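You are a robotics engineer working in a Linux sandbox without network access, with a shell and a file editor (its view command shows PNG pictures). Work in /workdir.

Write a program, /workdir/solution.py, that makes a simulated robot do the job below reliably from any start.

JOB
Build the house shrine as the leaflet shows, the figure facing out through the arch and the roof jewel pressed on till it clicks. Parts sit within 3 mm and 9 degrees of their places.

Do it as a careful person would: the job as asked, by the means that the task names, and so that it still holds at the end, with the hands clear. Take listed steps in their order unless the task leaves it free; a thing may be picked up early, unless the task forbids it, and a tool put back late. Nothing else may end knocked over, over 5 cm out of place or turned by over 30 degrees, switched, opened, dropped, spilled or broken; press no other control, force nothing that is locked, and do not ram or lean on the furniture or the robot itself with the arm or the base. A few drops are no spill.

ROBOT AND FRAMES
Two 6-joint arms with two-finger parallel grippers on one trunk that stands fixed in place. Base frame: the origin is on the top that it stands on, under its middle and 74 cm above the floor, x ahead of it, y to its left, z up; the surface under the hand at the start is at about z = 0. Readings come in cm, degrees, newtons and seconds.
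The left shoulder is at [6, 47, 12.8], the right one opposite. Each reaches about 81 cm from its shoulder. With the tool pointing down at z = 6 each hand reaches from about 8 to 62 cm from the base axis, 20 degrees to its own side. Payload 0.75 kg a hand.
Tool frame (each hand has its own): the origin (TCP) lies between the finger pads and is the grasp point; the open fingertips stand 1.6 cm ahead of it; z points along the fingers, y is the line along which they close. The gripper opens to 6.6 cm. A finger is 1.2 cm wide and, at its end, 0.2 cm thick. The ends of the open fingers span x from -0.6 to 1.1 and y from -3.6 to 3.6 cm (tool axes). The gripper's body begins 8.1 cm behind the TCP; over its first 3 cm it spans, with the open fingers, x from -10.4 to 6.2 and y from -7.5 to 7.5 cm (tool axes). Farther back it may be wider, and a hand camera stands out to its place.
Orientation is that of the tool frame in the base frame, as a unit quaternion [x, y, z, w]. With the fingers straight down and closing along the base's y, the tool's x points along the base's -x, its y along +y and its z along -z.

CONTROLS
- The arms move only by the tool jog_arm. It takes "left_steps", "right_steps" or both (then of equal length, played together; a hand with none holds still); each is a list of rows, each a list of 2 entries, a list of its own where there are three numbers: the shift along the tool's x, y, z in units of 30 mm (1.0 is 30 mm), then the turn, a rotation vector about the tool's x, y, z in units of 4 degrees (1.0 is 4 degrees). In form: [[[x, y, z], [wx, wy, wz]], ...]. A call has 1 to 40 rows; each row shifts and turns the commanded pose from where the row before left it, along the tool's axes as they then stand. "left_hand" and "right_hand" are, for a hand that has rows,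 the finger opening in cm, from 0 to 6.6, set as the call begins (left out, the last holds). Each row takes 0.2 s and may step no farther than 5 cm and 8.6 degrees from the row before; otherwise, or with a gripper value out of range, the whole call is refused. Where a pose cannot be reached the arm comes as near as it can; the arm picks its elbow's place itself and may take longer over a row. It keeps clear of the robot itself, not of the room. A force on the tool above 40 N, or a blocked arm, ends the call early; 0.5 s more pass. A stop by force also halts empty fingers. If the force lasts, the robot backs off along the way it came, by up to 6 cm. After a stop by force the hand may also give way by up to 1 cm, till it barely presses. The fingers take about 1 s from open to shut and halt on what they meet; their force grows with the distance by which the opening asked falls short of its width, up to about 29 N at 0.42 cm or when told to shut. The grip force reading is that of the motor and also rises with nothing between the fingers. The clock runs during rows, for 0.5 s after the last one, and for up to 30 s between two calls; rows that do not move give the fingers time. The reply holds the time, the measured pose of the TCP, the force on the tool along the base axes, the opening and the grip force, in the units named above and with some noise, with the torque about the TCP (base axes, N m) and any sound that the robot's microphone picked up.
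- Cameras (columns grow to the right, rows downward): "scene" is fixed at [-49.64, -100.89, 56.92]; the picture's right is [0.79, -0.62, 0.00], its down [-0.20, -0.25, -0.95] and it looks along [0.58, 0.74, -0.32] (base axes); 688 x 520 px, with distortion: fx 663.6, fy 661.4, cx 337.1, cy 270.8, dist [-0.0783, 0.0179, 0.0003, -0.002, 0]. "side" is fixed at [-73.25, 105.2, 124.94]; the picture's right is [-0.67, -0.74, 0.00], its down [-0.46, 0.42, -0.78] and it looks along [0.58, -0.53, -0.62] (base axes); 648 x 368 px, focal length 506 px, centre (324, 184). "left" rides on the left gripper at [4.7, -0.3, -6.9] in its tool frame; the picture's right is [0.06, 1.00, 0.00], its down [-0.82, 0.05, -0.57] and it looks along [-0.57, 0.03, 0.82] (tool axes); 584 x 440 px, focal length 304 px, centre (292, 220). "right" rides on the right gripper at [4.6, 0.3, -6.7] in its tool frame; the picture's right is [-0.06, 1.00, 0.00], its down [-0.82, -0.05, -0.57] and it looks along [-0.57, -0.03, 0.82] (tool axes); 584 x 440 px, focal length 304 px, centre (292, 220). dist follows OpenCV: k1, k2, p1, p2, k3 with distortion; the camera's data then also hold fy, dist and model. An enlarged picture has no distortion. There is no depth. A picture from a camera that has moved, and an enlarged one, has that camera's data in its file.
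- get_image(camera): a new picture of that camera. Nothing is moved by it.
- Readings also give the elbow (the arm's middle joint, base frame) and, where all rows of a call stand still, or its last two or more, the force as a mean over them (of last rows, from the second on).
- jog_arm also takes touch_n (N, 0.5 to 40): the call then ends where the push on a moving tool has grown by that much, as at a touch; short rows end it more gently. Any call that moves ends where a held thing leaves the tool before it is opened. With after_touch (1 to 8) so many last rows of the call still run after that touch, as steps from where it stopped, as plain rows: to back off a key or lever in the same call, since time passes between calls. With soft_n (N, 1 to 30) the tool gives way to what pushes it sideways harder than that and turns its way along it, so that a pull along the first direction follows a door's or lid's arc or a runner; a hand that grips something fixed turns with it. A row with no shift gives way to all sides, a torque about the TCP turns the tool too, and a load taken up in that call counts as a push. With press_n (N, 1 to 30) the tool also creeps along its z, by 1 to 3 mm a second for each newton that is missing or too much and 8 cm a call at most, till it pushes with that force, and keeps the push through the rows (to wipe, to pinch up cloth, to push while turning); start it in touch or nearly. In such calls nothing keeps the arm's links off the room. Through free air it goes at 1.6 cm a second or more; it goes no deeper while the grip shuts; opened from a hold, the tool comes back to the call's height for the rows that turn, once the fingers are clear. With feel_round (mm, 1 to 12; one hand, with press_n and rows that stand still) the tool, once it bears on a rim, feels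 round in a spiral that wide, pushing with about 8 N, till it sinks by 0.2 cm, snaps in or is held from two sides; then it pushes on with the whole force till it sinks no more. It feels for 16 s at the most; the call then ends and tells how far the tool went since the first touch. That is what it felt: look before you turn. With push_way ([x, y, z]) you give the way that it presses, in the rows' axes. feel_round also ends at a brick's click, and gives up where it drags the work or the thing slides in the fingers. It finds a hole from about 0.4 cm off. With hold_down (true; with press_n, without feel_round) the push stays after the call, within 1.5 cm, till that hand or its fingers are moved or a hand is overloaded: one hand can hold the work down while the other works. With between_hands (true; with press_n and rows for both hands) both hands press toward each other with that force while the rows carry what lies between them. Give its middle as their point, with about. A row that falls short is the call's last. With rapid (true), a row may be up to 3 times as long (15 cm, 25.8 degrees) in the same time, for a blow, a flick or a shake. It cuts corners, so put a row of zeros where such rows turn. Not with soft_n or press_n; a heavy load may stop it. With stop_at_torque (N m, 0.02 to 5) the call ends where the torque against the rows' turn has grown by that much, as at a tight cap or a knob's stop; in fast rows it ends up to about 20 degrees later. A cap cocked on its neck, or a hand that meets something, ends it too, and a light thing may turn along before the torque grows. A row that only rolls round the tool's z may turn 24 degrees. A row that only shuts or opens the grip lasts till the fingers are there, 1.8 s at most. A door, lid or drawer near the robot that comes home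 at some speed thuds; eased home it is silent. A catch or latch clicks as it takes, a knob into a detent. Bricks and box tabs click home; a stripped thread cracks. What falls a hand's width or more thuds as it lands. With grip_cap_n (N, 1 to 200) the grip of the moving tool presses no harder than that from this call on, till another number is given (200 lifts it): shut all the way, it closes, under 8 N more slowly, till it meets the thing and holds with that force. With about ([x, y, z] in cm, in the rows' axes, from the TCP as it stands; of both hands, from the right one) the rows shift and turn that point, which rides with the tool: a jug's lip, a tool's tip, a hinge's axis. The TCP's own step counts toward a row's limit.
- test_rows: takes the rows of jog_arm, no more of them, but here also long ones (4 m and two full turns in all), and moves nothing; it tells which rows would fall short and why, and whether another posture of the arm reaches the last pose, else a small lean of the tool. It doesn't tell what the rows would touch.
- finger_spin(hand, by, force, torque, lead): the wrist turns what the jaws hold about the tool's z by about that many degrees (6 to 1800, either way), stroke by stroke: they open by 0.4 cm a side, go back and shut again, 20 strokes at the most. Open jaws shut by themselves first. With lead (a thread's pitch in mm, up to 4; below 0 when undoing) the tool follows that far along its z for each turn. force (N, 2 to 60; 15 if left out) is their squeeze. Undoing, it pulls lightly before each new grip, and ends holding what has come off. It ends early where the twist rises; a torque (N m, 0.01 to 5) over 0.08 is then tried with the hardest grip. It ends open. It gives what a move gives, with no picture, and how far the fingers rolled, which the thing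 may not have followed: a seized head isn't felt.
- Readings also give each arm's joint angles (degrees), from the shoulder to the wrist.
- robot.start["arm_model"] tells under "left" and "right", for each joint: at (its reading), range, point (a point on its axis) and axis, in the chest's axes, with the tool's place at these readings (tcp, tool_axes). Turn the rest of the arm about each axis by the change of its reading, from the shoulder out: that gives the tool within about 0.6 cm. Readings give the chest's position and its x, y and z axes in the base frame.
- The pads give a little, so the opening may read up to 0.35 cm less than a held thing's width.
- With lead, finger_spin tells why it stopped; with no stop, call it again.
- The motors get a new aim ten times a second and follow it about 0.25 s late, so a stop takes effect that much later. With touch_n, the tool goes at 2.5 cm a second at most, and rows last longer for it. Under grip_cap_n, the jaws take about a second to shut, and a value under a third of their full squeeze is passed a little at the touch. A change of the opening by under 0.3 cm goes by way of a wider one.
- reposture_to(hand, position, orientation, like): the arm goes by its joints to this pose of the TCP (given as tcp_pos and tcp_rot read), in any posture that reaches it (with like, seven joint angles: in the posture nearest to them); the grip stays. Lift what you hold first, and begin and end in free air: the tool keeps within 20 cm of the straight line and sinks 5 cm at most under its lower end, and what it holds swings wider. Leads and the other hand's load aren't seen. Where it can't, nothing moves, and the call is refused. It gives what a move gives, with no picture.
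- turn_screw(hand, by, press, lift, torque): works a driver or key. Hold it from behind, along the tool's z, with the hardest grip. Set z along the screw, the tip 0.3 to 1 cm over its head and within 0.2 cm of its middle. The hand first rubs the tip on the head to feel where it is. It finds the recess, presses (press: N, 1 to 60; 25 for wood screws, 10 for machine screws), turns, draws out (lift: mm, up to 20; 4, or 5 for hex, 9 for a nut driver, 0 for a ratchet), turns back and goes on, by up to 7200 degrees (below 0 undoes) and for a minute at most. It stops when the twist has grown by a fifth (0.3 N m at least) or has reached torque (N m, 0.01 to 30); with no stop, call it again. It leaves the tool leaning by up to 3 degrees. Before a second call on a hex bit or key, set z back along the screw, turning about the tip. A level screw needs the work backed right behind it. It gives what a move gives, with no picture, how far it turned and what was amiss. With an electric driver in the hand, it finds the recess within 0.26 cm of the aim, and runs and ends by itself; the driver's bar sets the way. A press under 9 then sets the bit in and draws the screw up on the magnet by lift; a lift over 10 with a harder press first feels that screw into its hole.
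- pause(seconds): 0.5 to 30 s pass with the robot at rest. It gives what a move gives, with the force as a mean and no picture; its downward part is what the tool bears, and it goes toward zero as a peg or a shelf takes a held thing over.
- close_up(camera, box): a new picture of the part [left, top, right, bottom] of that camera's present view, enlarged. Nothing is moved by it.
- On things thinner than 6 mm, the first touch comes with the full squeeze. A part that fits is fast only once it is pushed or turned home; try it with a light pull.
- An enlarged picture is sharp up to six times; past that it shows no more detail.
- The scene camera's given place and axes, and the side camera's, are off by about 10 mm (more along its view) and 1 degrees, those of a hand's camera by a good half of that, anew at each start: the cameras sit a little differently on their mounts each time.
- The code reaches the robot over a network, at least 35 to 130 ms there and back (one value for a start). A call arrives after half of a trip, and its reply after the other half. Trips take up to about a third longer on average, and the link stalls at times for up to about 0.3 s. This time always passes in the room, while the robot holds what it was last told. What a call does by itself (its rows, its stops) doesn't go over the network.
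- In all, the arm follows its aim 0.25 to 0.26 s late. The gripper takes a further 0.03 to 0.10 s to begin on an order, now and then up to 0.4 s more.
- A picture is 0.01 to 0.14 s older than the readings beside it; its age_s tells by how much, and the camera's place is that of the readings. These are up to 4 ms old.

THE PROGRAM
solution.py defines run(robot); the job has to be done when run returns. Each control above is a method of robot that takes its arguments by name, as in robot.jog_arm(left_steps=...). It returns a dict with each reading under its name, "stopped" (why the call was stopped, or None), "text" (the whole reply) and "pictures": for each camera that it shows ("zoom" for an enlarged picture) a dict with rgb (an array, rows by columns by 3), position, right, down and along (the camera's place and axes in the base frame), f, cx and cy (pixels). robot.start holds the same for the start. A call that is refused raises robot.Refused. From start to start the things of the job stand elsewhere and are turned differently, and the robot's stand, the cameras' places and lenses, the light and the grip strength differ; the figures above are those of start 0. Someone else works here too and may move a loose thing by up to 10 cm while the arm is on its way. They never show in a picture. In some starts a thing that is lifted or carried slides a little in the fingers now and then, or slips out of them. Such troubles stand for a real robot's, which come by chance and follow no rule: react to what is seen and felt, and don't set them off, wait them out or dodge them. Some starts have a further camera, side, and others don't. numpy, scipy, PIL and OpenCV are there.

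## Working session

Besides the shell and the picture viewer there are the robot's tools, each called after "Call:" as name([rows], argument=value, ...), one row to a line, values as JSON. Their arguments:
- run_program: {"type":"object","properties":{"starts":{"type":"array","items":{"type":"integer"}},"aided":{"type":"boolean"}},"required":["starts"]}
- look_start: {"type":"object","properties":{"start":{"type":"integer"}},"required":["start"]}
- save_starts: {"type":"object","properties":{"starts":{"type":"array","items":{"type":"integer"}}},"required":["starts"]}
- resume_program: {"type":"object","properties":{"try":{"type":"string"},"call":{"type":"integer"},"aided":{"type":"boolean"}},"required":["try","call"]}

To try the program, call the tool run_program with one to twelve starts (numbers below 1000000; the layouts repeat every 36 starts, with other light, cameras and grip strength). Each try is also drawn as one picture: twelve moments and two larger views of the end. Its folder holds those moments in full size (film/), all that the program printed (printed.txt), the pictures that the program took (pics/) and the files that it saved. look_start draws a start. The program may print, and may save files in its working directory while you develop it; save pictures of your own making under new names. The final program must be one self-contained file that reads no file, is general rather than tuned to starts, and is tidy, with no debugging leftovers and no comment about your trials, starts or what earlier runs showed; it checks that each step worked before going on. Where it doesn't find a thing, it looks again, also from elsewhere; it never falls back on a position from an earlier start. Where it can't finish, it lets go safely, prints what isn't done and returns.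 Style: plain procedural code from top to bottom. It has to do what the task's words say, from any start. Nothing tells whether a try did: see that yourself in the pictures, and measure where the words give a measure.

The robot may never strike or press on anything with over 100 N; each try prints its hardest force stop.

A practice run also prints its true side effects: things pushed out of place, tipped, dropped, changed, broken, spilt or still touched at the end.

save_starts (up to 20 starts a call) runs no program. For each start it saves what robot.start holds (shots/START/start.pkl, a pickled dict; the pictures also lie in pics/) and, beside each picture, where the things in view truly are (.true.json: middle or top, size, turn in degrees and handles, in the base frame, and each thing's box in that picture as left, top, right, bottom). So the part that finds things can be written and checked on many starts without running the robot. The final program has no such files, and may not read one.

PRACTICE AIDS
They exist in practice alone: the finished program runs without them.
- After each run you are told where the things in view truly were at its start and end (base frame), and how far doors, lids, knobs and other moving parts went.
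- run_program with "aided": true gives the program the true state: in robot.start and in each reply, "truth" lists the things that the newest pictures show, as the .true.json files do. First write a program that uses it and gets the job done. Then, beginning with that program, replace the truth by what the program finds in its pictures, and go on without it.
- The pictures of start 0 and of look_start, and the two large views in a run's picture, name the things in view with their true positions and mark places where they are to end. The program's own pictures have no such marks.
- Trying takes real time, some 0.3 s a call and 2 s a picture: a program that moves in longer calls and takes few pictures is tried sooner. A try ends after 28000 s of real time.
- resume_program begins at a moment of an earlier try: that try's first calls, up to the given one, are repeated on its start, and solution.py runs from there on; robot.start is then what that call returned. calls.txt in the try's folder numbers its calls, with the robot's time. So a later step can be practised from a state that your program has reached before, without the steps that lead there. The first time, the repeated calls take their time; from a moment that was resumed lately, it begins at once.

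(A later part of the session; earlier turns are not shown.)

```bash
cd /workdir && ls && wc -l src/*.py && cat src/g_find.py
```

```text
__pycache__
build.sh
dev.py
exp
layouts
layouts.py
mock.py
mont.py
pics
plan.py
plan2.py
runs
shots
show.py
solution.py
src
src_019
src_024
src_025
src_029
src_034
src_034b
src_035
src_038
src_039
src_040
src_041
src_041a
src_old
start0
state_1057_578.pkl
t.py
t2.py
t3.py
tools_truth.py
tr.sh
verify.py
   128 src/a_geom.py
    63 src/b_kin.py
   306 src/c_vision.py
    90 src/d_models.py
   172 src/e_arm.py
   215 src/f_plan.py
   319 src/g_find.py
    98 src/h_learn.py
   217 src/i_grip.py
   325 src/j_handle.py
   314 src/k_build.py
    38 src/l_main.py
  2285 total


# ---------------------------------------------------------------- finding things

CELL = 0.5
GRID_X, GRID_Y, GRID_Z = np.arange(-12, 80, CELL), np.arange(-68, 76, CELL), np.arange(CELL / 2, 15, CELL)
GROUND = np.stack(np.meshgrid(GRID_X, GRID_Y, [0.5], indexing='ij'), -1)[:, :, 0]
LEANING = pose(R=rot('y', 29))
# The turns at which each kind is sought.
TURNS = dict(base=range(0, 360, 10), leaflet=range(-12, 13, 3), rack=range(0, 360, 6), holder=range(0, 180, 6),
             roof=range(0, 90, 10), ceiling=range(0, 90, 10))
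# The turns that look much alike from afar, and are told apart from near.
SPINS = dict(base=(0, 180), rack=(0, 180), holder=(0, 180), figure=range(0, 360, 20), lotus=range(0, 90, 12), roof=range(0, 90, 10),
             post=range(0, 90, 12))
SEEN = set()
LARGE = ['leaflet', 'rack', 'holder', 'roof', 'ceiling']
SMALL = ['figure', 'candlestick 1', 'candlestick 2', 'bowl', 'lotus', 'lid', 'jewel']


def known(but=()):
    return [(SHAPES[kind_of(name)], T) for name, T in THINGS.items() if name not in but]


def usable(view, scene=()):
    """Where the picture shows neither the fingers nor the other arm nor the scene's things."""
    mask = np.ones(view['img'].shape[:2], np.float32)
    for model, T in view['hand'] + list(scene):
        for piece in model:
            points = apply(T, piece['points'])
            if np.max((points - view['T'][:3, 3]) @ view['T'][:3, 2]) > 3:
                hull = cv2.convexHull(np.clip(project(view, points), -2e4, 2e4).astype(np.int32))
                cv2.fillConvexPoly(mask, hull, 0)
                cv2.polylines(mask, [hull], True, 0, 7)
    balls = np.concatenate(arm_balls(other(view['arm']), view['partner'], hand_balls(WIDE)) + (FIXED_BALLS,))
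    depth = (balls[:, :3] - view['T'][:3, 3]) @ view['T'][:3, 2]
    for ball, far in zip(balls, depth):
        if far > ball[3] + 3:
            cv2.circle(mask, [int(v) for v in project(view, ball[:3])], int(ball[3] * view['f'] / far) + 2, 0, -1)
    return mask


def volume(views, scene=(), heights=GRID_Z):
    """For each cell over the table the mean of the tints that the views show there, and how well the table is seen."""
    total = np.zeros((len(heights), len(GRID_X), len(GRID_Y), 4), np.float32)
    seen = np.zeros(total.shape[:3], np.float32)
    for view in views:
        mask, R = usable(view, scene), view['T'][:3, :3]
        image = tints(view, 1.0) * mask[..., None]
        lens = np.array([[view['f'], 0, view['c'][0] - 0.5], [0, view['f'], view['c'][1] - 0.5], [0, 0, 1]]) @ R.T
        depth = np.float32((GROUND - view['T'][:3, 3]) @ R[:, 2])
        for k, z in enumerate(heights):
            warp = lens @ np.c_[(0, CELL, 0), (CELL, 0, 0), (GRID_X[0], GRID_Y[0], z) - view['T'][:3, 3]]
            far = depth + np.float32((z - 0.5) * R[2, 2])
            weight = (far > 5) * (45 / np.maximum(far, 45)) ** 3
            how = dict(dsize=depth.shape[::-1], flags=cv2.INTER_LINEAR | cv2.WARP_INVERSE_MAP)
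            total[k] += cv2.warpPerspective(image, warp, **how) * weight[..., None]
            seen[k] += cv2.warpPerspective(mask, warp, **how) * weight
    return np.moveaxis(total / (seen[..., None] + 0.3), 3, 0).copy(), seen[0]


def whole(name, but=()):
    """The model of a thing together with all that stands in it."""
    return SHAPES[kind_of(name)] + joined((SHAPES[kind_of(part)], T) for part, T in STORED.get(name, {}).items() if part not in but)


def probes(name):
    """Points on a thing's surface and points beside it, each with a tint and a weight."""
    if name == 'leaflet':
        inner = apply(LEANING, list(product([0], range(-20, 21, 4), (0.5, 1.5))) + list(product([0], (-20.3, 20.3), range(1, 12))))
        outer = np.r_[list(product((-1, -2), range(-20, 21, 4), [0])), apply(LEANING, list(product([0], (-22.3, 22.3), range(1, 12))))]
        return np.r_[inner, outer], np.full(88, 3), np.repeat((1, -1), 44) / 44
    model, found = whole(name), []
    corners = np.concatenate([piece['points'] for piece in model])
    centre, size = (corners.min(0) + corners.max(0)) / 2, norm(np.ptp(corners, axis=0))
    pixels = np.random.default_rng(0).uniform(-0.5, 0.5, (500, 2)) * size
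    for azimuth in range(20, 360, 45):
        back = rot('z', azimuth) @ rot('y', -40)
        view = dict(T=pose(centre + back[:, 0] * 200, back @ rot('y', -90)), f=200.0, c=np.zeros(2))
        depth, owner, stuff, normal = cast(view, pixels, [(model, np.eye(4))])
        points = view['T'][:3, 3] + rays(view, pixels) * depth[:, None]
        found.append(np.c_[points, normal, KINDS[stuff]][owner == 0])
    found = np.concatenate(found)
    points, tint, weights = [], [], []
    for t in range(3):
        alike = found[(found[:, 6] == t) & (found[:, 2] < GRID_Z[-1])]
        sides = alike[np.abs(alike[:, 5]) < 0.9]
        for part, depth, sign in ((alike, -0.2, 1), (sides, 1.1, -0.8)):
            part = part[::1 + len(part) // 70]
            points.append(part[:, :3] + depth * (part[:, 3:6] if sign > 0 else unit(part[:, 3:6] * (1, 1, 0))))
            tint += [t] * len(part)
            weights += [sign * np.sqrt(len(alike) / len(found)) / max(len(part), 1)] * len(part)
    return np.concatenate(points), tint, weights


def peaks(cells, name, allowed=True):
    """The likeliest upright place of a thing in a volume, with its score."""
    points, tint, weights = probes(name)
    pad = 48
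    cells = np.pad(cells, ((0, 0), (0, 0), (pad, pad), (pad, pad)))
    best, best_yaw = np.full(GROUND.shape[:2], -1, np.float32), np.zeros(GROUND.shape[:2])
    for yaw in TURNS.get(name, [0]):
        at = np.round(points @ rot('z', yaw).T / CELL + (pad, pad, -0.5)).astype(int)
        score = np.zeros_like(best)
        for (i, j, k), t, weight in zip(np.clip(at, 0, (2 * pad, 2 * pad, len(GRID_Z) - 1)), tint, weights):
            score += np.float32(weight) * cells[t, k, i:i + len(GRID_X), j:j + len(GRID_Y)]
        best_yaw[score > best] = yaw
        best = np.maximum(best, score)
    i, j = np.unravel_index(np.where(allowed, best, -1).argmax(), best.shape)
    return float(best[i, j]), flat(GRID_X[i], GRID_Y[j], 0, best_yaw[i, j])


def free_ground(but=()):
    """The cells of the table within reach that nothing known stands on."""
    cells, space = GROUND.reshape(-1, 3), obstacles('left', but, partner=False)
    near = np.min([np.linalg.norm(cells - SHOULDER[h], axis=1) for h in SIDE], axis=0)
    free = (box_distance(cells, space) > 1) & (near < 70) & (near > 16) & (np.hypot(cells[:, 0], cells[:, 1]) > 8)
    if 'leaflet' in THINGS:
        local = apply(inv(THINGS['leaflet']), cells)
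        free &= ((local[:, 0] < 0) | (np.abs(local[:, 1]) > 21)) & (cells[:, 0] < ROOM['wall'])
    return (free & (cells[:, 0] > 2) & (np.abs(cells[:, 1]) < 56)).reshape(GROUND.shape[:2])


def put(name, T):
    """Note where a thing is, with all that stands in it."""
    THINGS[name] = T
    for part, inside in STORED.get(name, {}).items():
        THINGS[part] = T @ inside


def forget(name):
    for part in [name] + list(STORED.get(name, {})):
        THINGS.pop(part, None)


def bounds(name, T, margin=0.0):
    """The corners of a box round a thing and all that stands in it."""
    points = np.concatenate([block_corners(kind_of(name))] + [
        apply(inside, block_corners(kind_of(part))) for part, inside in STORED.get(name, {}).items()])
    low, high = points.min(0) - (margin, margin, 0), np.minimum(points.max(0), 25 if name != 'leaflet' else (25, 25, 12)) + margin
    return apply(T, list(product(*zip(low, high))))


def around(x, y, z, size):
    return np.array([(x + i * size, y + j * size, z) for i, j in CORNERS])


def watch(points, zoom=True, **wishes):
    """A picture of the points by whichever free hand gets a view of them, or None."""
    hands = sorted((h for h in SIDE if not ARM[h]['held']), key=lambda h: norm(np.mean(points, axis=0) - SHOULDER[h]))
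    for h, make_way in product(hands, (False, True)):
        if make_way and not ARM[other(h)]['held']:
            park(other(h))
        if face(h, points, **wishes):
            return look(h, points if zoom else None)
    return None


def cover(views, times, interest):
    """Add views till the table has been seen so many times wherever it is of interest."""
    interest = interest * free_ground()
    for _ in range(8):
        need = interest * np.clip(1 - volume(views, known(), [1.0])[1] / times, 0, 1)
        need = need * cv2.GaussianBlur(need, (0, 0), 5 / CELL)
        if need.max() < 0.2:
            break
        target = GROUND[np.unravel_index(need.argmax(), need.shape)]
        near = np.linalg.norm(GROUND - target, axis=2) < 12
        points = GROUND[near & (need > 0.2 * need.max())]
        eyes = [v['T'][:3, 3] for v in views[-3:]]
        view = watch(points[::1 + len(points) // 30], False, far=(30, 44), rise=(45, 85), unlike=eyes)
        views += [view] if view else []
        interest = np.where(near, interest * 0.8, interest)


def standing(name, T):
    """Whether a thing at a pose stands on the table the way it is meant to."""
    return name in STORED or name == 'leaflet' or lean_of(T) < 10 and T[2, 3] < 0.6 and not slots_of(name)


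def middle_of(name):
    return np.array([0, 0, block_corners(kind_of(name))[:, 2].max() / 2])


def examine(name, T):
    """Look from near at what may be the thing. Gives the pictures, and its pose if it is."""
    kind, views, points, family = kind_of(name), [], bounds(name, T, 1.0), [name] + list(STORED.get(name, {}))
    size, upright = norm(np.ptp(points, axis=0)), standing(name, T)
    doubt = spread((0.6, 0.6, 0.1), (0.3, 0.3, 3)) if upright else spread(0.4, 3.0, lever=T[:3, :3] @ middle_of(name))
    for _ in range(2):
        fresh = []
        for rise in ((50, 75), (30, 55), (30, 70))[:3 if kind == 'figure' else 2]:
            eyes = [v['T'][:3, 3] for v in views + fresh]
            view = watch(points, far=(18 + 0.5 * size, 30 + 0.6 * size), rise=rise, skip=family, unlike=eyes)
            fresh += [view] if view else []
        if not fresh:
            break
        views += fresh
        found = recognise(fresh, whole(name), T, doubt, SPINS.get(kind, [0]), known(family))
        if found['share'] > 0.55 and (found['share'] + found['suits'] > 0.88 or name == 'leaflet'):
            return views, found['T']
        if found['share'] < 0.3:
            break
        T = level(found['T']) if upright and name != 'leaflet' else found['T']
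    return views, None


def seek(names, views, near=None):
    """Find things on the table, round a place if one is given; their likeliest places are examined from near."""
    interest = np.ones(GROUND.shape[:2]) if near is None else np.exp(-(np.linalg.norm(GROUND - near, axis=2) / 20) ** 4)
    refused = []
    for attempt in range(9):
        missing = [name for name in names if name not in THINGS]
        if not missing:
            break
        ROOM['floor'] = min(max(bounds(name, np.eye(4))[:, 2].max() for name in missing + [n for n in SMALL if n not in SEEN]), 25)
        cover(views, 2 + min(attempt, 4), interest if attempt < 3 else np.ones_like(interest))
        cells, _ = volume(views, known())
        for name in missing * min(1 + attempt, 3):
            allowed = free_ground() & (interest > 0.3 * (attempt < 3))
            for kind, place, when in refused:
                if kind == kind_of(name) and attempt - when < 6:
                    allowed &= np.linalg.norm(GROUND - place, axis=2) > 2.5 + 0.3 * when
            score, T = peaks(cells, name, allowed)
            if score > 0.12 and name not in THINGS:
                closer, found = examine(name, T @ LEANING if name == 'leaflet' else T)
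                views += closer
                if found is None:
                    refused.append((kind_of(name), T[:3, 3], attempt))
                else:
                    put(name, found)
                    SEEN.add(name)
                    if name == 'leaflet':
                        ROOM['wall'] = found[0, 3] + 17
    ROOM['floor'] = 2.0


def require(names):
    missing = [name for name in names if name not in THINGS]
    if missing:
        raise Trouble('not found: ' + ', '.join(missing))


def tumbled(views, name, place, reach):
    """The poses round a place, however turned, at which a part best suits the views by its main tint."""
    points, kinds, weights = map(np.array, probes(name))
    tint, middle, corner = np.bincount(kinds, np.abs(weights)).argmax(), middle_of(name), (GRID_X[0], GRID_Y[0], GRID_Z[0])
    points, weights = points[kinds == tint] - middle, weights[kinds == tint]
    alike = [([piece for piece in model if KINDS[STUFFS.index(piece['stuff'])] == tint], T) for model, T in known()]
    cells = np.moveaxis(volume(views, alike)[0][tint], 0, -1)
    odds = np.float64(cells * (np.linalg.norm(GROUND - place, axis=2) < reach)[..., None]).ravel() ** 4 + 1e-30
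    centres = corner + CELL * np.transpose(np.unravel_index(DICE.choice(len(odds), 6000, p=odds / odds.sum()), cells.shape))
    angles = np.c_[DICE.uniform(0, 360, 6000), DICE.choice((0, 0, 30, 60, 80, 90, 90), 6000), DICE.uniform(0, 360, 6000)]
    turns = Rotation.from_euler('ZYZ', angles, degrees=True).as_matrix()
    for n in range(7):
        at = points @ turns.transpose(0, 2, 1) + centres[:, None]
        i, j, k = np.moveaxis(np.clip(np.round((at - corner) / CELL).astype(int), 0, np.array(cells.shape) - 1), -1, 0)
        lowest = at[:, weights > 0, 2].min(1)
        score = cells[i, j, k] @ weights + 0.2 * np.minimum(lowest, 0) - 0.02 * np.maximum(lowest - 2.5, 0)
        best = np.argsort(-score)[:100] if n == 0 else score.reshape(100, -1).argmax(1) + 40 * np.arange(100)
        found = [pose(centres[m], turns[m]) for m in best[np.argsort(-score[best])]]
        steps = DICE.normal(size=(4000, 6)) * (1, 1, 1, 0.25, 0.25, 0.25) * 0.7 ** n * (np.arange(4000) % 40 > 0)[:, None]
        centres = np.repeat(centres[best], 40, axis=0) + steps[:, :3]
        turns = Rotation.from_rotvec(steps[:, 3:]).as_matrix() @ np.repeat(turns[best], 40, axis=0)
    distinct = []
    for T in found:
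        if len(distinct) < 5 and all(norm((T - P)[:3, 3]) > 1.5 or abs(T[:3, 2] @ P[:3, 2]) < 0.9 for P in distinct):
            distinct.append(T)
    return [T @ pose(R=rot('x', flip)) @ pose(-middle) for T in distinct for flip in (0, 180) if not flip or lean_of(T) > 45]


def slots_of(name):
    """The stands that have a slot for a part, each with that slot."""
    return [(owner, slots[name]) for owner, slots in SLOTS.items() if name in slots]


def settle(name, T):
    """Note where a loose part is. One that is back in its slot belongs to the rack or the holder again."""
    THINGS[name] = T
    for owner, slot in slots_of(name):
        if norm((THINGS[owner] @ slot - T)[:3, 3]) < 0.55 and lean_of(T) < 5:
            STORED[owner][name] = slot
            put(owner, THINGS[owner])


def find_fallen(name, place):
    """Search round a place for a part that may lie on its side, or stand on something."""
    model, middle, views, place = SHAPES[kind_of(name)], middle_of(name), [], place * (1, 1, 0)
    ROOM['floor'] = 2 * middle[2] + 2.5
    for reach in (7, 14, 9, 30, 18):
        size = min(reach, 12)
        for rise in ((55, 80), (35, 60), (35, 60)):
            view = watch(np.r_[around(*place, size), around(*place[:2], 2 * middle[2], size / 2)], far=(16 + size, 28 + size), rise=rise,
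                         skip=list(THINGS), unlike=[v['T'][:3, 3] for v in views[-3:]])
            views += [view] if view else []
        cover(views, 2, 1.0 * (np.linalg.norm(GROUND - place, axis=2) < reach))
        found = []
        for T in [THINGS[owner] @ slot for owner, slot in slots_of(name)] + tumbled(views, name, place, reach):
            shown = [v for v in views if len(outline(v, model, T, known() + v['hand'])['t']) > 10][-4:]
            if shown:
                b = locate(shown, model, T, spread((0.5, 0.5, 0.9), 6.0, T[:3, :3], T[:3, :3] @ middle), known())
                if box_distance(apply(b['T'], [middle]), obstacles('left', partner=False))[0] > 0.3:
                    found.append((np.mean([likeness(v, model, b['T'], known()) for v in b['views']]) + b['suits'], len(found), b['T']))
        for _, _, T in sorted(found)[:-3:-1]:
            closer, T = examine(name, level(T) if standing(name, T) else T)
            views += closer
            if T is not None:
                ROOM['floor'] = 2.0
                return settle(name, T)
    ROOM['floor'] = 2.0


def find_near(name, place, fallen):
    """Search round a place for a thing: standing on the table, and if it is a part, wherever it may have fallen."""
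    for anyhow in (fallen, not fallen):
        if name not in THINGS and anyhow and name not in STORED:
            find_fallen(name, place)
        if name not in THINGS and not anyhow and not slots_of(name):
            seek([name], [], place)
    require([name])
```

```bash
cd /workdir && cat src/k_build.py src/l_main.py
```

```text
# ---------------------------------------------------------------- seating the parts

POSTS = ['post 1', 'post 2', 'post 3', 'post 4']
STORED_FLAT = list(STORED['rack'])
PANELS = {'plain': POSTS[:2], 'lattice 1': POSTS[::2], 'lattice 2': POSTS[1::2], 'arch': POSTS[2:]}
# The parts that each part stands on or in; the others stand on the base itself.
SUPPORTS = dict(PANELS, figure=['lotus'], lid=['bowl'], ceiling=POSTS, roof=['ceiling'], jewel=['roof'])
# How far a part may lie off its known place in the hand, in cm along and degrees about the tool's axes.
CARRIED, MEASURED, PUSHED = ((0.2, 0.1, 0.2), (0.7, 2.0, 0.7)), ((0.1, 0.04, 0.1), (0.4, 0.8, 0.4)), ((0.06, 0.03, 0.08), (0.3, 2.0, 0.3))


def nearest_turn(name, T, like):
    """The equivalent of a part's pose that is turned most like another."""
    turns = GRIPS[kind_of(name)].turns
    off = yaw_of(like) - yaw_of(T)
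    return T @ flat(0, 0, 0, off if turns == ROUND else off - wrap(off, 360 / len(turns)))


def seat_of(name):
    """Where a part has to go, given how its supports stand."""
    seat, supports = SEATS[name], SUPPORTS.get(name, [])
    if not supports:
        return THINGS['base'] @ seat
    meant, found = [], []
    for support in supports:
        point = seat[:3, 3] + (0, 0, GRIPS[kind_of(name)].depth)
        if len(supports) > 1:
            point[:2] = SEATS[support][:2, 3] + 0.16 * (name in PANELS) * (seat - SEATS[support])[:2, 3]
        meant.append(point)
        found.append(apply(STORED['base'][support] @ inv(SEATS[support]), point))
    meant, found = np.array(meant), np.array(found)
    a, b = ((p - p.mean(0)) @ (1, 1j, 0) for p in (meant, found))
    turn = np.degrees(np.angle(np.vdot(a, b))) if len(supports) > 1 else yaw_of(STORED['base'][supports[0]]) * (0.5 if name == 'figure' else 1)
    return THINGS['base'] @ moved(seat, np.mean(found - meant, axis=0)) @ flat(0, 0, 0, turn)


def key_points(name, T):
    """The points of a part at a pose, and of its seat, that a camera should see."""
    kind = kind_of(name)
    a, b, _, _, _ = BLOCKS[kind][0]
    ring = np.array([(i * a, j * b, 0) for i, j in CORNERS]) * (0.7 if BLOCKS[kind][0][4] else 1.05)
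    top = min(BLOCKS[kind][-1][3], GRIPS[kind].tip)
    mouth = raised(THINGS['base'] @ SEATS[name], GRIPS[kind].depth + 0.1)
    return np.r_[apply(T, ring + (0, 0, 0.5)), apply(T, ring + (0, 0, top)), apply(mouth, ring)]


def skewed_look(h, points, give):
    """A picture, placed by what is known of the arm's error at the shrine; give is the share of that error that may be left."""
    view = dict(look(h, points), skew=ARM[h]['skew'], give=give)
    move_view(view, view['skew'])
    return view


def observe(h, name, T, stay, move, give=1.0):
    """Pictures of a part at the shrine: by the other hand from where it is and from a new place, and last by the hand at the part."""
    arm, g, points = ARM[h], other(h), key_points(name, T)
    centre, size = points.mean(0), norm(np.ptp(points, axis=0))
    frame = np.r_[points + (2.5, 2.5, 1.5), points - (2.5, 2.5, 2.5), points + (2.5, -2.5, 0), points - (2.5, -2.5, 0)]
    views = [skewed_look(g, frame, give)] if stay else []
    if move:
        if ARM[g]['gap'] < WIDE - 0.5:
            set_gap(g, WIDE, 2)
        hand, depth = hand_balls(GRIPS[kind_of(name)].opening, arm['held']), T[2, 3] - (THINGS['base'] @ SEATS[name])[2, 3]
        spare = np.concatenate([np.concatenate(arm_balls(h, inverse(h, raised(arm['tool'], z)), hand)) for z in (-depth, -depth / 2, 3)])
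        ways = [camera(g)['T'][:3, 3] - centre] + [arm['tool'][:3, 0]] * (name in STORED_FLAT) if stay else [arm['tool'][:3, 1]]
        face(g, points, far=(14 + 0.5 * size, 22 + 0.7 * size), rise=(10, 35) if name in ('ceiling', 'roof') else (22, 48), skip=[name],
             unlike=[centre + direction * (1, 1, 0) for direction in ways], spare=spare)
        ARM[g]['skew'] = np.eye(4)
        views.append(skewed_look(g, frame, max(give, 1.0)))
    for view in views:
        then = forward(h, view['partner'])
        view.update(drift=then @ inv(arm['tool']), hand=view['hand'] + [(fingers(arm['gap']), arm['skew'] @ then)])
    return views + [dict(skewed_look(h, frame, give), drift=np.eye(4))]


def anchor(view, name, guess, pivot, others):
    """Move a view so that it shows the shrine where that is noted. Gives the camera as a body that may give about the pivot."""
    base, shift, turn = THINGS['base'], 0.3 * view['give'], 0.5 * view['give']
    found = locate([view], whole('base', [name]), base, spread(shift, turn, lever=pivot - base[:3, 3]), others + [(SHAPES[kind_of(name)], guess)])
    view['anchored'] = found['share'] > 0.5
    M = base @ inv(found['T']) if view['anchored'] else np.eye(4)
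    move_view(view, M)
    return dict(body(None, pose(pivot), spread(shift, turn)), T=M @ pose(pivot))


def support_body(views, name, scene):
    """A support as a body to be fitted. A post stands upright in its hole, or leans outward where the views clearly show that."""
    doubt, found = spread(0.05, (0.8, 0.8, 2.0)), []
    if name not in POSTS:
        return body(SHAPES[kind_of(name)], flat(*THINGS[name][:3, 3], yaw_of(THINGS[name])), doubt)
    i, j = CORNERS[POSTS.index(name)]
    foot = THINGS['base'] @ raised(SEATS[name], 1)
    for axis, degrees in [('x', 0)] + [(axis, sign * lean) for axis, sign in (('x', -j), ('y', i)) for lean in (3.5, 5.5, 7.5)]:
        found.append(body(SHAPES['post'], foot @ pose(R=rot(axis, degrees)) @ flat(0, 0, -1, yaw_of(STORED['base'][name])), doubt))
        fit([view for view in views if view['anchored']], found[-1:], scene)
        if found[0]['share'] > 0.7 or found[0]['counts'][:, 1].sum() < 40:
            break
    best = max(found, key=lambda b: b['share'])
    return best if best['share'] > max(0.7, found[0]['share'] + 0.15) else found[0]


def leaning():
    return [post for post in POSTS if post in STORED['base'] and lean_of(STORED['base'][post]) > 2.8]


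def gauge(name, views, guess, doubt, held, least, yaws=(0,)):
    """Measure a part at the shrine together with its supports and the errors of the arms. Gives its pose, or None where less than
    the least share of its edges is found."""
    base, model, supports = THINGS['base'], SHAPES[kind_of(name)], SUPPORTS.get(name, [])
    others, pivot = beside(base, ['base', name] + list(STORED['base'])), key_points(name, guess)[-4:].mean(0)
    cameras = [anchor(view, name, guess, pivot, others) for view in views]
    keep = [n for n, view in enumerate(views) if view['anchored'] or held and view is views[-1]]
    if len(keep) < 1 + held:
        return None
    views, cameras = [views[n] for n in keep], [cameras[n] for n in keep]
    ride = cameras[-1]['T'] @ pose(-pivot) if held else np.eye(4)
    wider = doubt + spread(0.12 * views[-1]['give'], 0.2)
    part = recognise(views, model, ride @ guess, wider, yaws, others + [(whole('base', [name]), base)])
    part.update(guess=guess if len(yaws) == 1 else inv(ride) @ part['T'], doubt=doubt, held=held)
    bodies = [part, body(whole('base', [name] + supports), base, spread(0.005, 0.02))]
    bodies += [support_body(views, s, others + [(model, part['T']), (whole('base', [name, s]), base)]) for s in supports]
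    fit(views, bodies, others, cameras, (9, 6, 4, 3, 2.5) if name in PANELS else (6, 4, 3, 2.5))
    if part['share'] < least:
        return None
    for support, b in zip(supports, bodies[2:]):
        STORED['base'][support] = nearest_turn(support, inv(base) @ b['T'], SEATS[support])
    for view, b in zip(views, cameras):
        ARM[view['arm']]['skew'] = b['T'] @ pose(-pivot) @ view['skew']
    put('base', base)
    return part['T']


def measure_held(h, stay, move, doubt, give, least=0.45, yaws=(0,)):
    """Find how the held part lies in the hand, and how the hand stands to the shrine. Tells whether the part was seen."""
    arm, name = ARM[h], ARM[h]['held'][0]
    views = observe(h, name, held_pose(h), stay, move, give)
    if slipped(h):
        raise Trouble('the %s has slipped from the fingers' % name)
    tool, T = arm['skew'] @ arm['tool'], held_pose(h)
    T = gauge(name, views, T, spread(*doubt, tool[:3, :3], apply(tool, PINCH) - T[:3, 3]), True, least, yaws)
    if T is not None:
        arm['held'] = (name, inv(arm['skew'] @ arm['tool']) @ T)
    return T is not None


def goal_of(h, seat):
    """The tool's pose, as it is read, when the held part sits in the seat; the way up from it is truest at the part's present height."""
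    name, inside = ARM[h]['held']
    up = np.clip((held_pose(h) - seat)[2, 3], 0, GRIPS[kind_of(name)].depth)
    return raised(inv(ARM[h]['skew']) @ raised(nearest_turn(name, seat, held_pose(h)), up) @ inv(inside), -up)


def misfit(name, T):
    """How far a part's pose is off its seat: sideways, upward (cm) and turned (degrees)."""
    seat = seat_of(name)
    off = between(seat, nearest_turn(name, T, seat))
    return norm(off[:2]), off[2], np.degrees(norm(off[3:]))


def line_up(h, roving):
    """Measure the held part over its seat and learn the stroke that will take it in; a roving partner looks from two new places.
    Gives the seat."""
    name = ARM[h]['held'][0]
    depth, yaws = GRIPS[kind_of(name)].depth, dict(lotus=(-30, -15, 0, 15, 30), figure=(-20, 0, 20)).get(name, [0])
    if not any(measure_held(h, n > 0 or not roving, n > 0 or roving, [np.multiply(d, 1 + n) for d in CARRIED], 1 + n / 2, yaws=yaws) for n in range(3)):
        raise Trouble('the %s is not seen at the shrine' % name)
    if leaning():
        raise Trouble('the %s leans' % leaning()[0])
    goal = goal_of(h, seat_of(name))
    poise(h, raised(goal, depth - 0.3), ARM[h]['held'][1][:3, 3], 2.4)
    for _ in range(3):
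        stroke(h, goal, depth + 1.0)
    if not (measure_held(h, True, roving, MEASURED, 0.4, yaws=[yaw / 2 for yaw in yaws]) or measure_held(h, True, True, CARRIED, 1.0, 0.35, yaws)):
        raise Trouble('the %s is not seen over its seat' % name)
    stroke(h, goal_of(h, seat_of(name)), depth + 0.7)
    return seat_of(name)


def feed_panel(h, seat):
    """Feed a panel down its grooves. Tells whether both have taken it: one that has missed turns in the fingers or pushes a post aside."""
    name, inside = ARM[h]['held']
    for _ in range(10):
        if not (measure_held(h, True, False, PUSHED, 0.3, 0.35) or measure_held(h, True, True, PUSHED, 1.0, 0.3)):
            return False
        goal, tops = goal_of(h, seat), [apply(THINGS[post], (0, 0, 13)) for post in PANELS[name]]
        height, twist = height_over(h, goal), np.degrees(between(inside, ARM[h]['held'][1])[4])
        if abs(twist) > 1.6 or (norm(tops[0] - tops[1]) - 9) * height / 12 > 0.22:
            return False
        if height < 9.6:
            glide(h, goal, 0.7)
            return True
        if height > 11.72:
            moves = bear_down(h, goal, height - 0.2, 0.22) < height - 0.08
        elif height > 11.2:
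            moves = bear_down(h, goal, height - 0.7, 0.35) < height - 0.48
        else:
            moves = glide(h, goal, 8.7) < 9.5
        if not moves:
            return False
    return False


def click_home(h):
    """Press the held jewel on, a little harder each time, till it clicks."""
    for force in (6, 9, 12):
        if not LINK['clicked']:
            press(h, force)


def insert(h, seat, fall):
    """Lower the lined-up part into its seat. Tells whether it can be let go there, to sink by no more than the given fall."""
    name = ARM[h]['held'][0]
    depth = GRIPS[kind_of(name)].depth
    start = depth + (0.6 if name in PANELS else 0.35)
    stroke(h, goal_of(h, seat), start, [start - z for z in (0.0, 0.2, 0.35, 0.5, 0.7)])
    if name in PANELS and not feed_panel(h, seat):
        return False
    bear_down(h, goal_of(h, seat), -0.2)
    if LINK['clicked']:
        return True
    measure_held(h, True, False, PUSHED, 0.4, 0.35)
    side, up, _ = misfit(name, held_pose(h))
    if name in PANELS:
        return True
    if side > 0.35 or up > depth - 0.27:
        return False
    if name == 'jewel':
        click_home(h)
        return LINK['clicked'] or up < 0.25
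    if up > 0.2:
        press(h, 6)
    return misfit(name, held_pose(h))[1] < fall


def right_post(post):
    """Push a leaning post back with the shut fingers of a free hand, till it stands up."""
    outward = unit(THINGS[post][:3, 2] * (1, 1, 0))
    start = moved(THINGS['base'] @ SEATS[post], 4.4 * outward)
    _, h, hold = choose_grip('prod', start, LIFT, {**THINGS, 'prod': start})
    if h and hover(h, start @ hold, GRIPS['prod'].opening) and sight(h, post):
        upright = THINGS['base'] @ SEATS[post]
        goal, space = moved(upright, 4.4 * outward) @ hold, obstacles(h, things={post: upright}, partner=False)
        if lower_hand(h, goal) < 0.35:
            for push in np.arange(0.4, 4.5, 0.4):
                if clearance(h, ARM[h]['q'], hand_balls(ARM[h]['gap']), space)[0] > 0.45:
                    sink(h, moved(goal, -push * outward), [0.0])
        lift_hand(h, LIFT)
    STORED['base'][post] = SEATS[post]
    put('base', level(THINGS['base']))


def set_in(h):
    """Take the held part to the shrine, and try till it is in its seat."""
    name = ARM[h]['held'][0]
    for post in leaning():
        right_post(post)
    kind, seat = kind_of(name), seat_of(name)
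    away = unit((seat - THINGS['base'] @ SEATS['halo'])[:3, 3] * (1, 1, 0)) * (kind in ('lotus', 'figure', 'post'))
    carry(h, seat, seat_rise(name), away + (0, 0, GRIPS[kind].depth + 2.8))
    for attempt in range(10):
        seat = line_up(h, attempt % 2 == 0)
        if insert(h, seat, 0.35 + 0.1 * attempt):
            return
        lift_hand(h, GRIPS[kind].depth + 2.0 - height_over(h, goal_of(h, seat)))
    raise Trouble('the %s does not go into its seat' % name)


def confirm(h, name):
    """Look at a part that has been let go, and note how it stands on the shrine. Tells whether it is in its seat."""
    guess = nearest_turn(name, seat_of(name), THINGS[name])
    for n in range(3):
        T = gauge(name, observe(h, name, guess, True, n > 0), guess, spread(0.12 * (1 + n), 1.5 * (1 + n)), False, 0.5 - 0.1 * n)
        if T is not None and (n == 2 or np.all(np.less(misfit(name, T), (0.3, 0.3, 8)))):
            base = THINGS['base']
            STORED['base'][name] = nearest_turn(name, inv(base) @ T, SEATS[name])
            put('base', level(nudge(base, sum(between(base, inv(ARM[g]['skew']) @ base) for g in SIDE) / 4)))
            return np.all(np.less(misfit(name, THINGS[name]), (0.35, 0.35, 9))) and not leaning()
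    LOST[name] = THINGS.pop(name)[:3, 3]
    return False


def fetch(name):
    """Take a part up from wherever it is. Gives the hand."""
    find_lost()
    seat, rise = seat_of(name), seat_rise(name)
    for first in (True, False, False):
        movable = first and name in SMALL and name not in STORED['base'] or lean_of(THINGS[name]) > 45
        if movable and choose_grip(name, seat, rise, THINGS)[0] > (7 if name in SMALL else 40):
            shift_aside(name, THINGS['base'])
    h = grasp(name, seat, rise)
    draw_up(h)
    return h


def seat_part(name):
    """Put a part in its place on the shrine."""
    for attempt in range(4):
        try:
            if attempt:
                if holder():
                    draw_up(holder())
                find_lost()
                look_after_base()
            h = holder() or fetch(name)
            set_in(h)
            release(h)
            seated = confirm(h, name)
            if LINK['clicked'] if name == 'jewel' else seated:
                return
        except Trouble as trouble:
            print(trouble)
    raise Trouble('the %s is not in its seat' % name)


# ---------------------------------------------------------------- the job

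FAILURES = (Trouble, ArithmeticError, LookupError, ValueError, cv2.error)


def let_go(h):
    """Lower what a hand still holds onto whatever is under it, and open the fingers."""
    if ARM[h]['held']:
        name, inside = ARM[h]['held']
        goal = raised(ARM[h]['tool'], -held_pose(h)[2, 3])
        poise(h, ARM[h]['tool'], inside[:3, 3], 0.0)
        glide(h, goal, 0.0)
        release(h)


def run(robot):
    connect(robot)
    done = []
    try:
        views = learn_arms()
        for names in (LARGE, SMALL):
            seek(names, views)
            require(names)
        prepare_site()
        for name in SEATS:
            seat_part(name)
            done.append(name)
    except FAILURES + (robot.Refused,) as failure:
        print('Stopped:', failure)
    for step, h in product((put_back, let_go, park), SIDE):
        try:
            step(h)
        except FAILURES + (robot.Refused,) as failure:
            print('While clearing the hands:', failure)
    left = [name for name in SEATS if name not in done]
    print('Not done: ' + ', '.join(left) if left else 'The shrine is built, and the jewel has clicked.')
```

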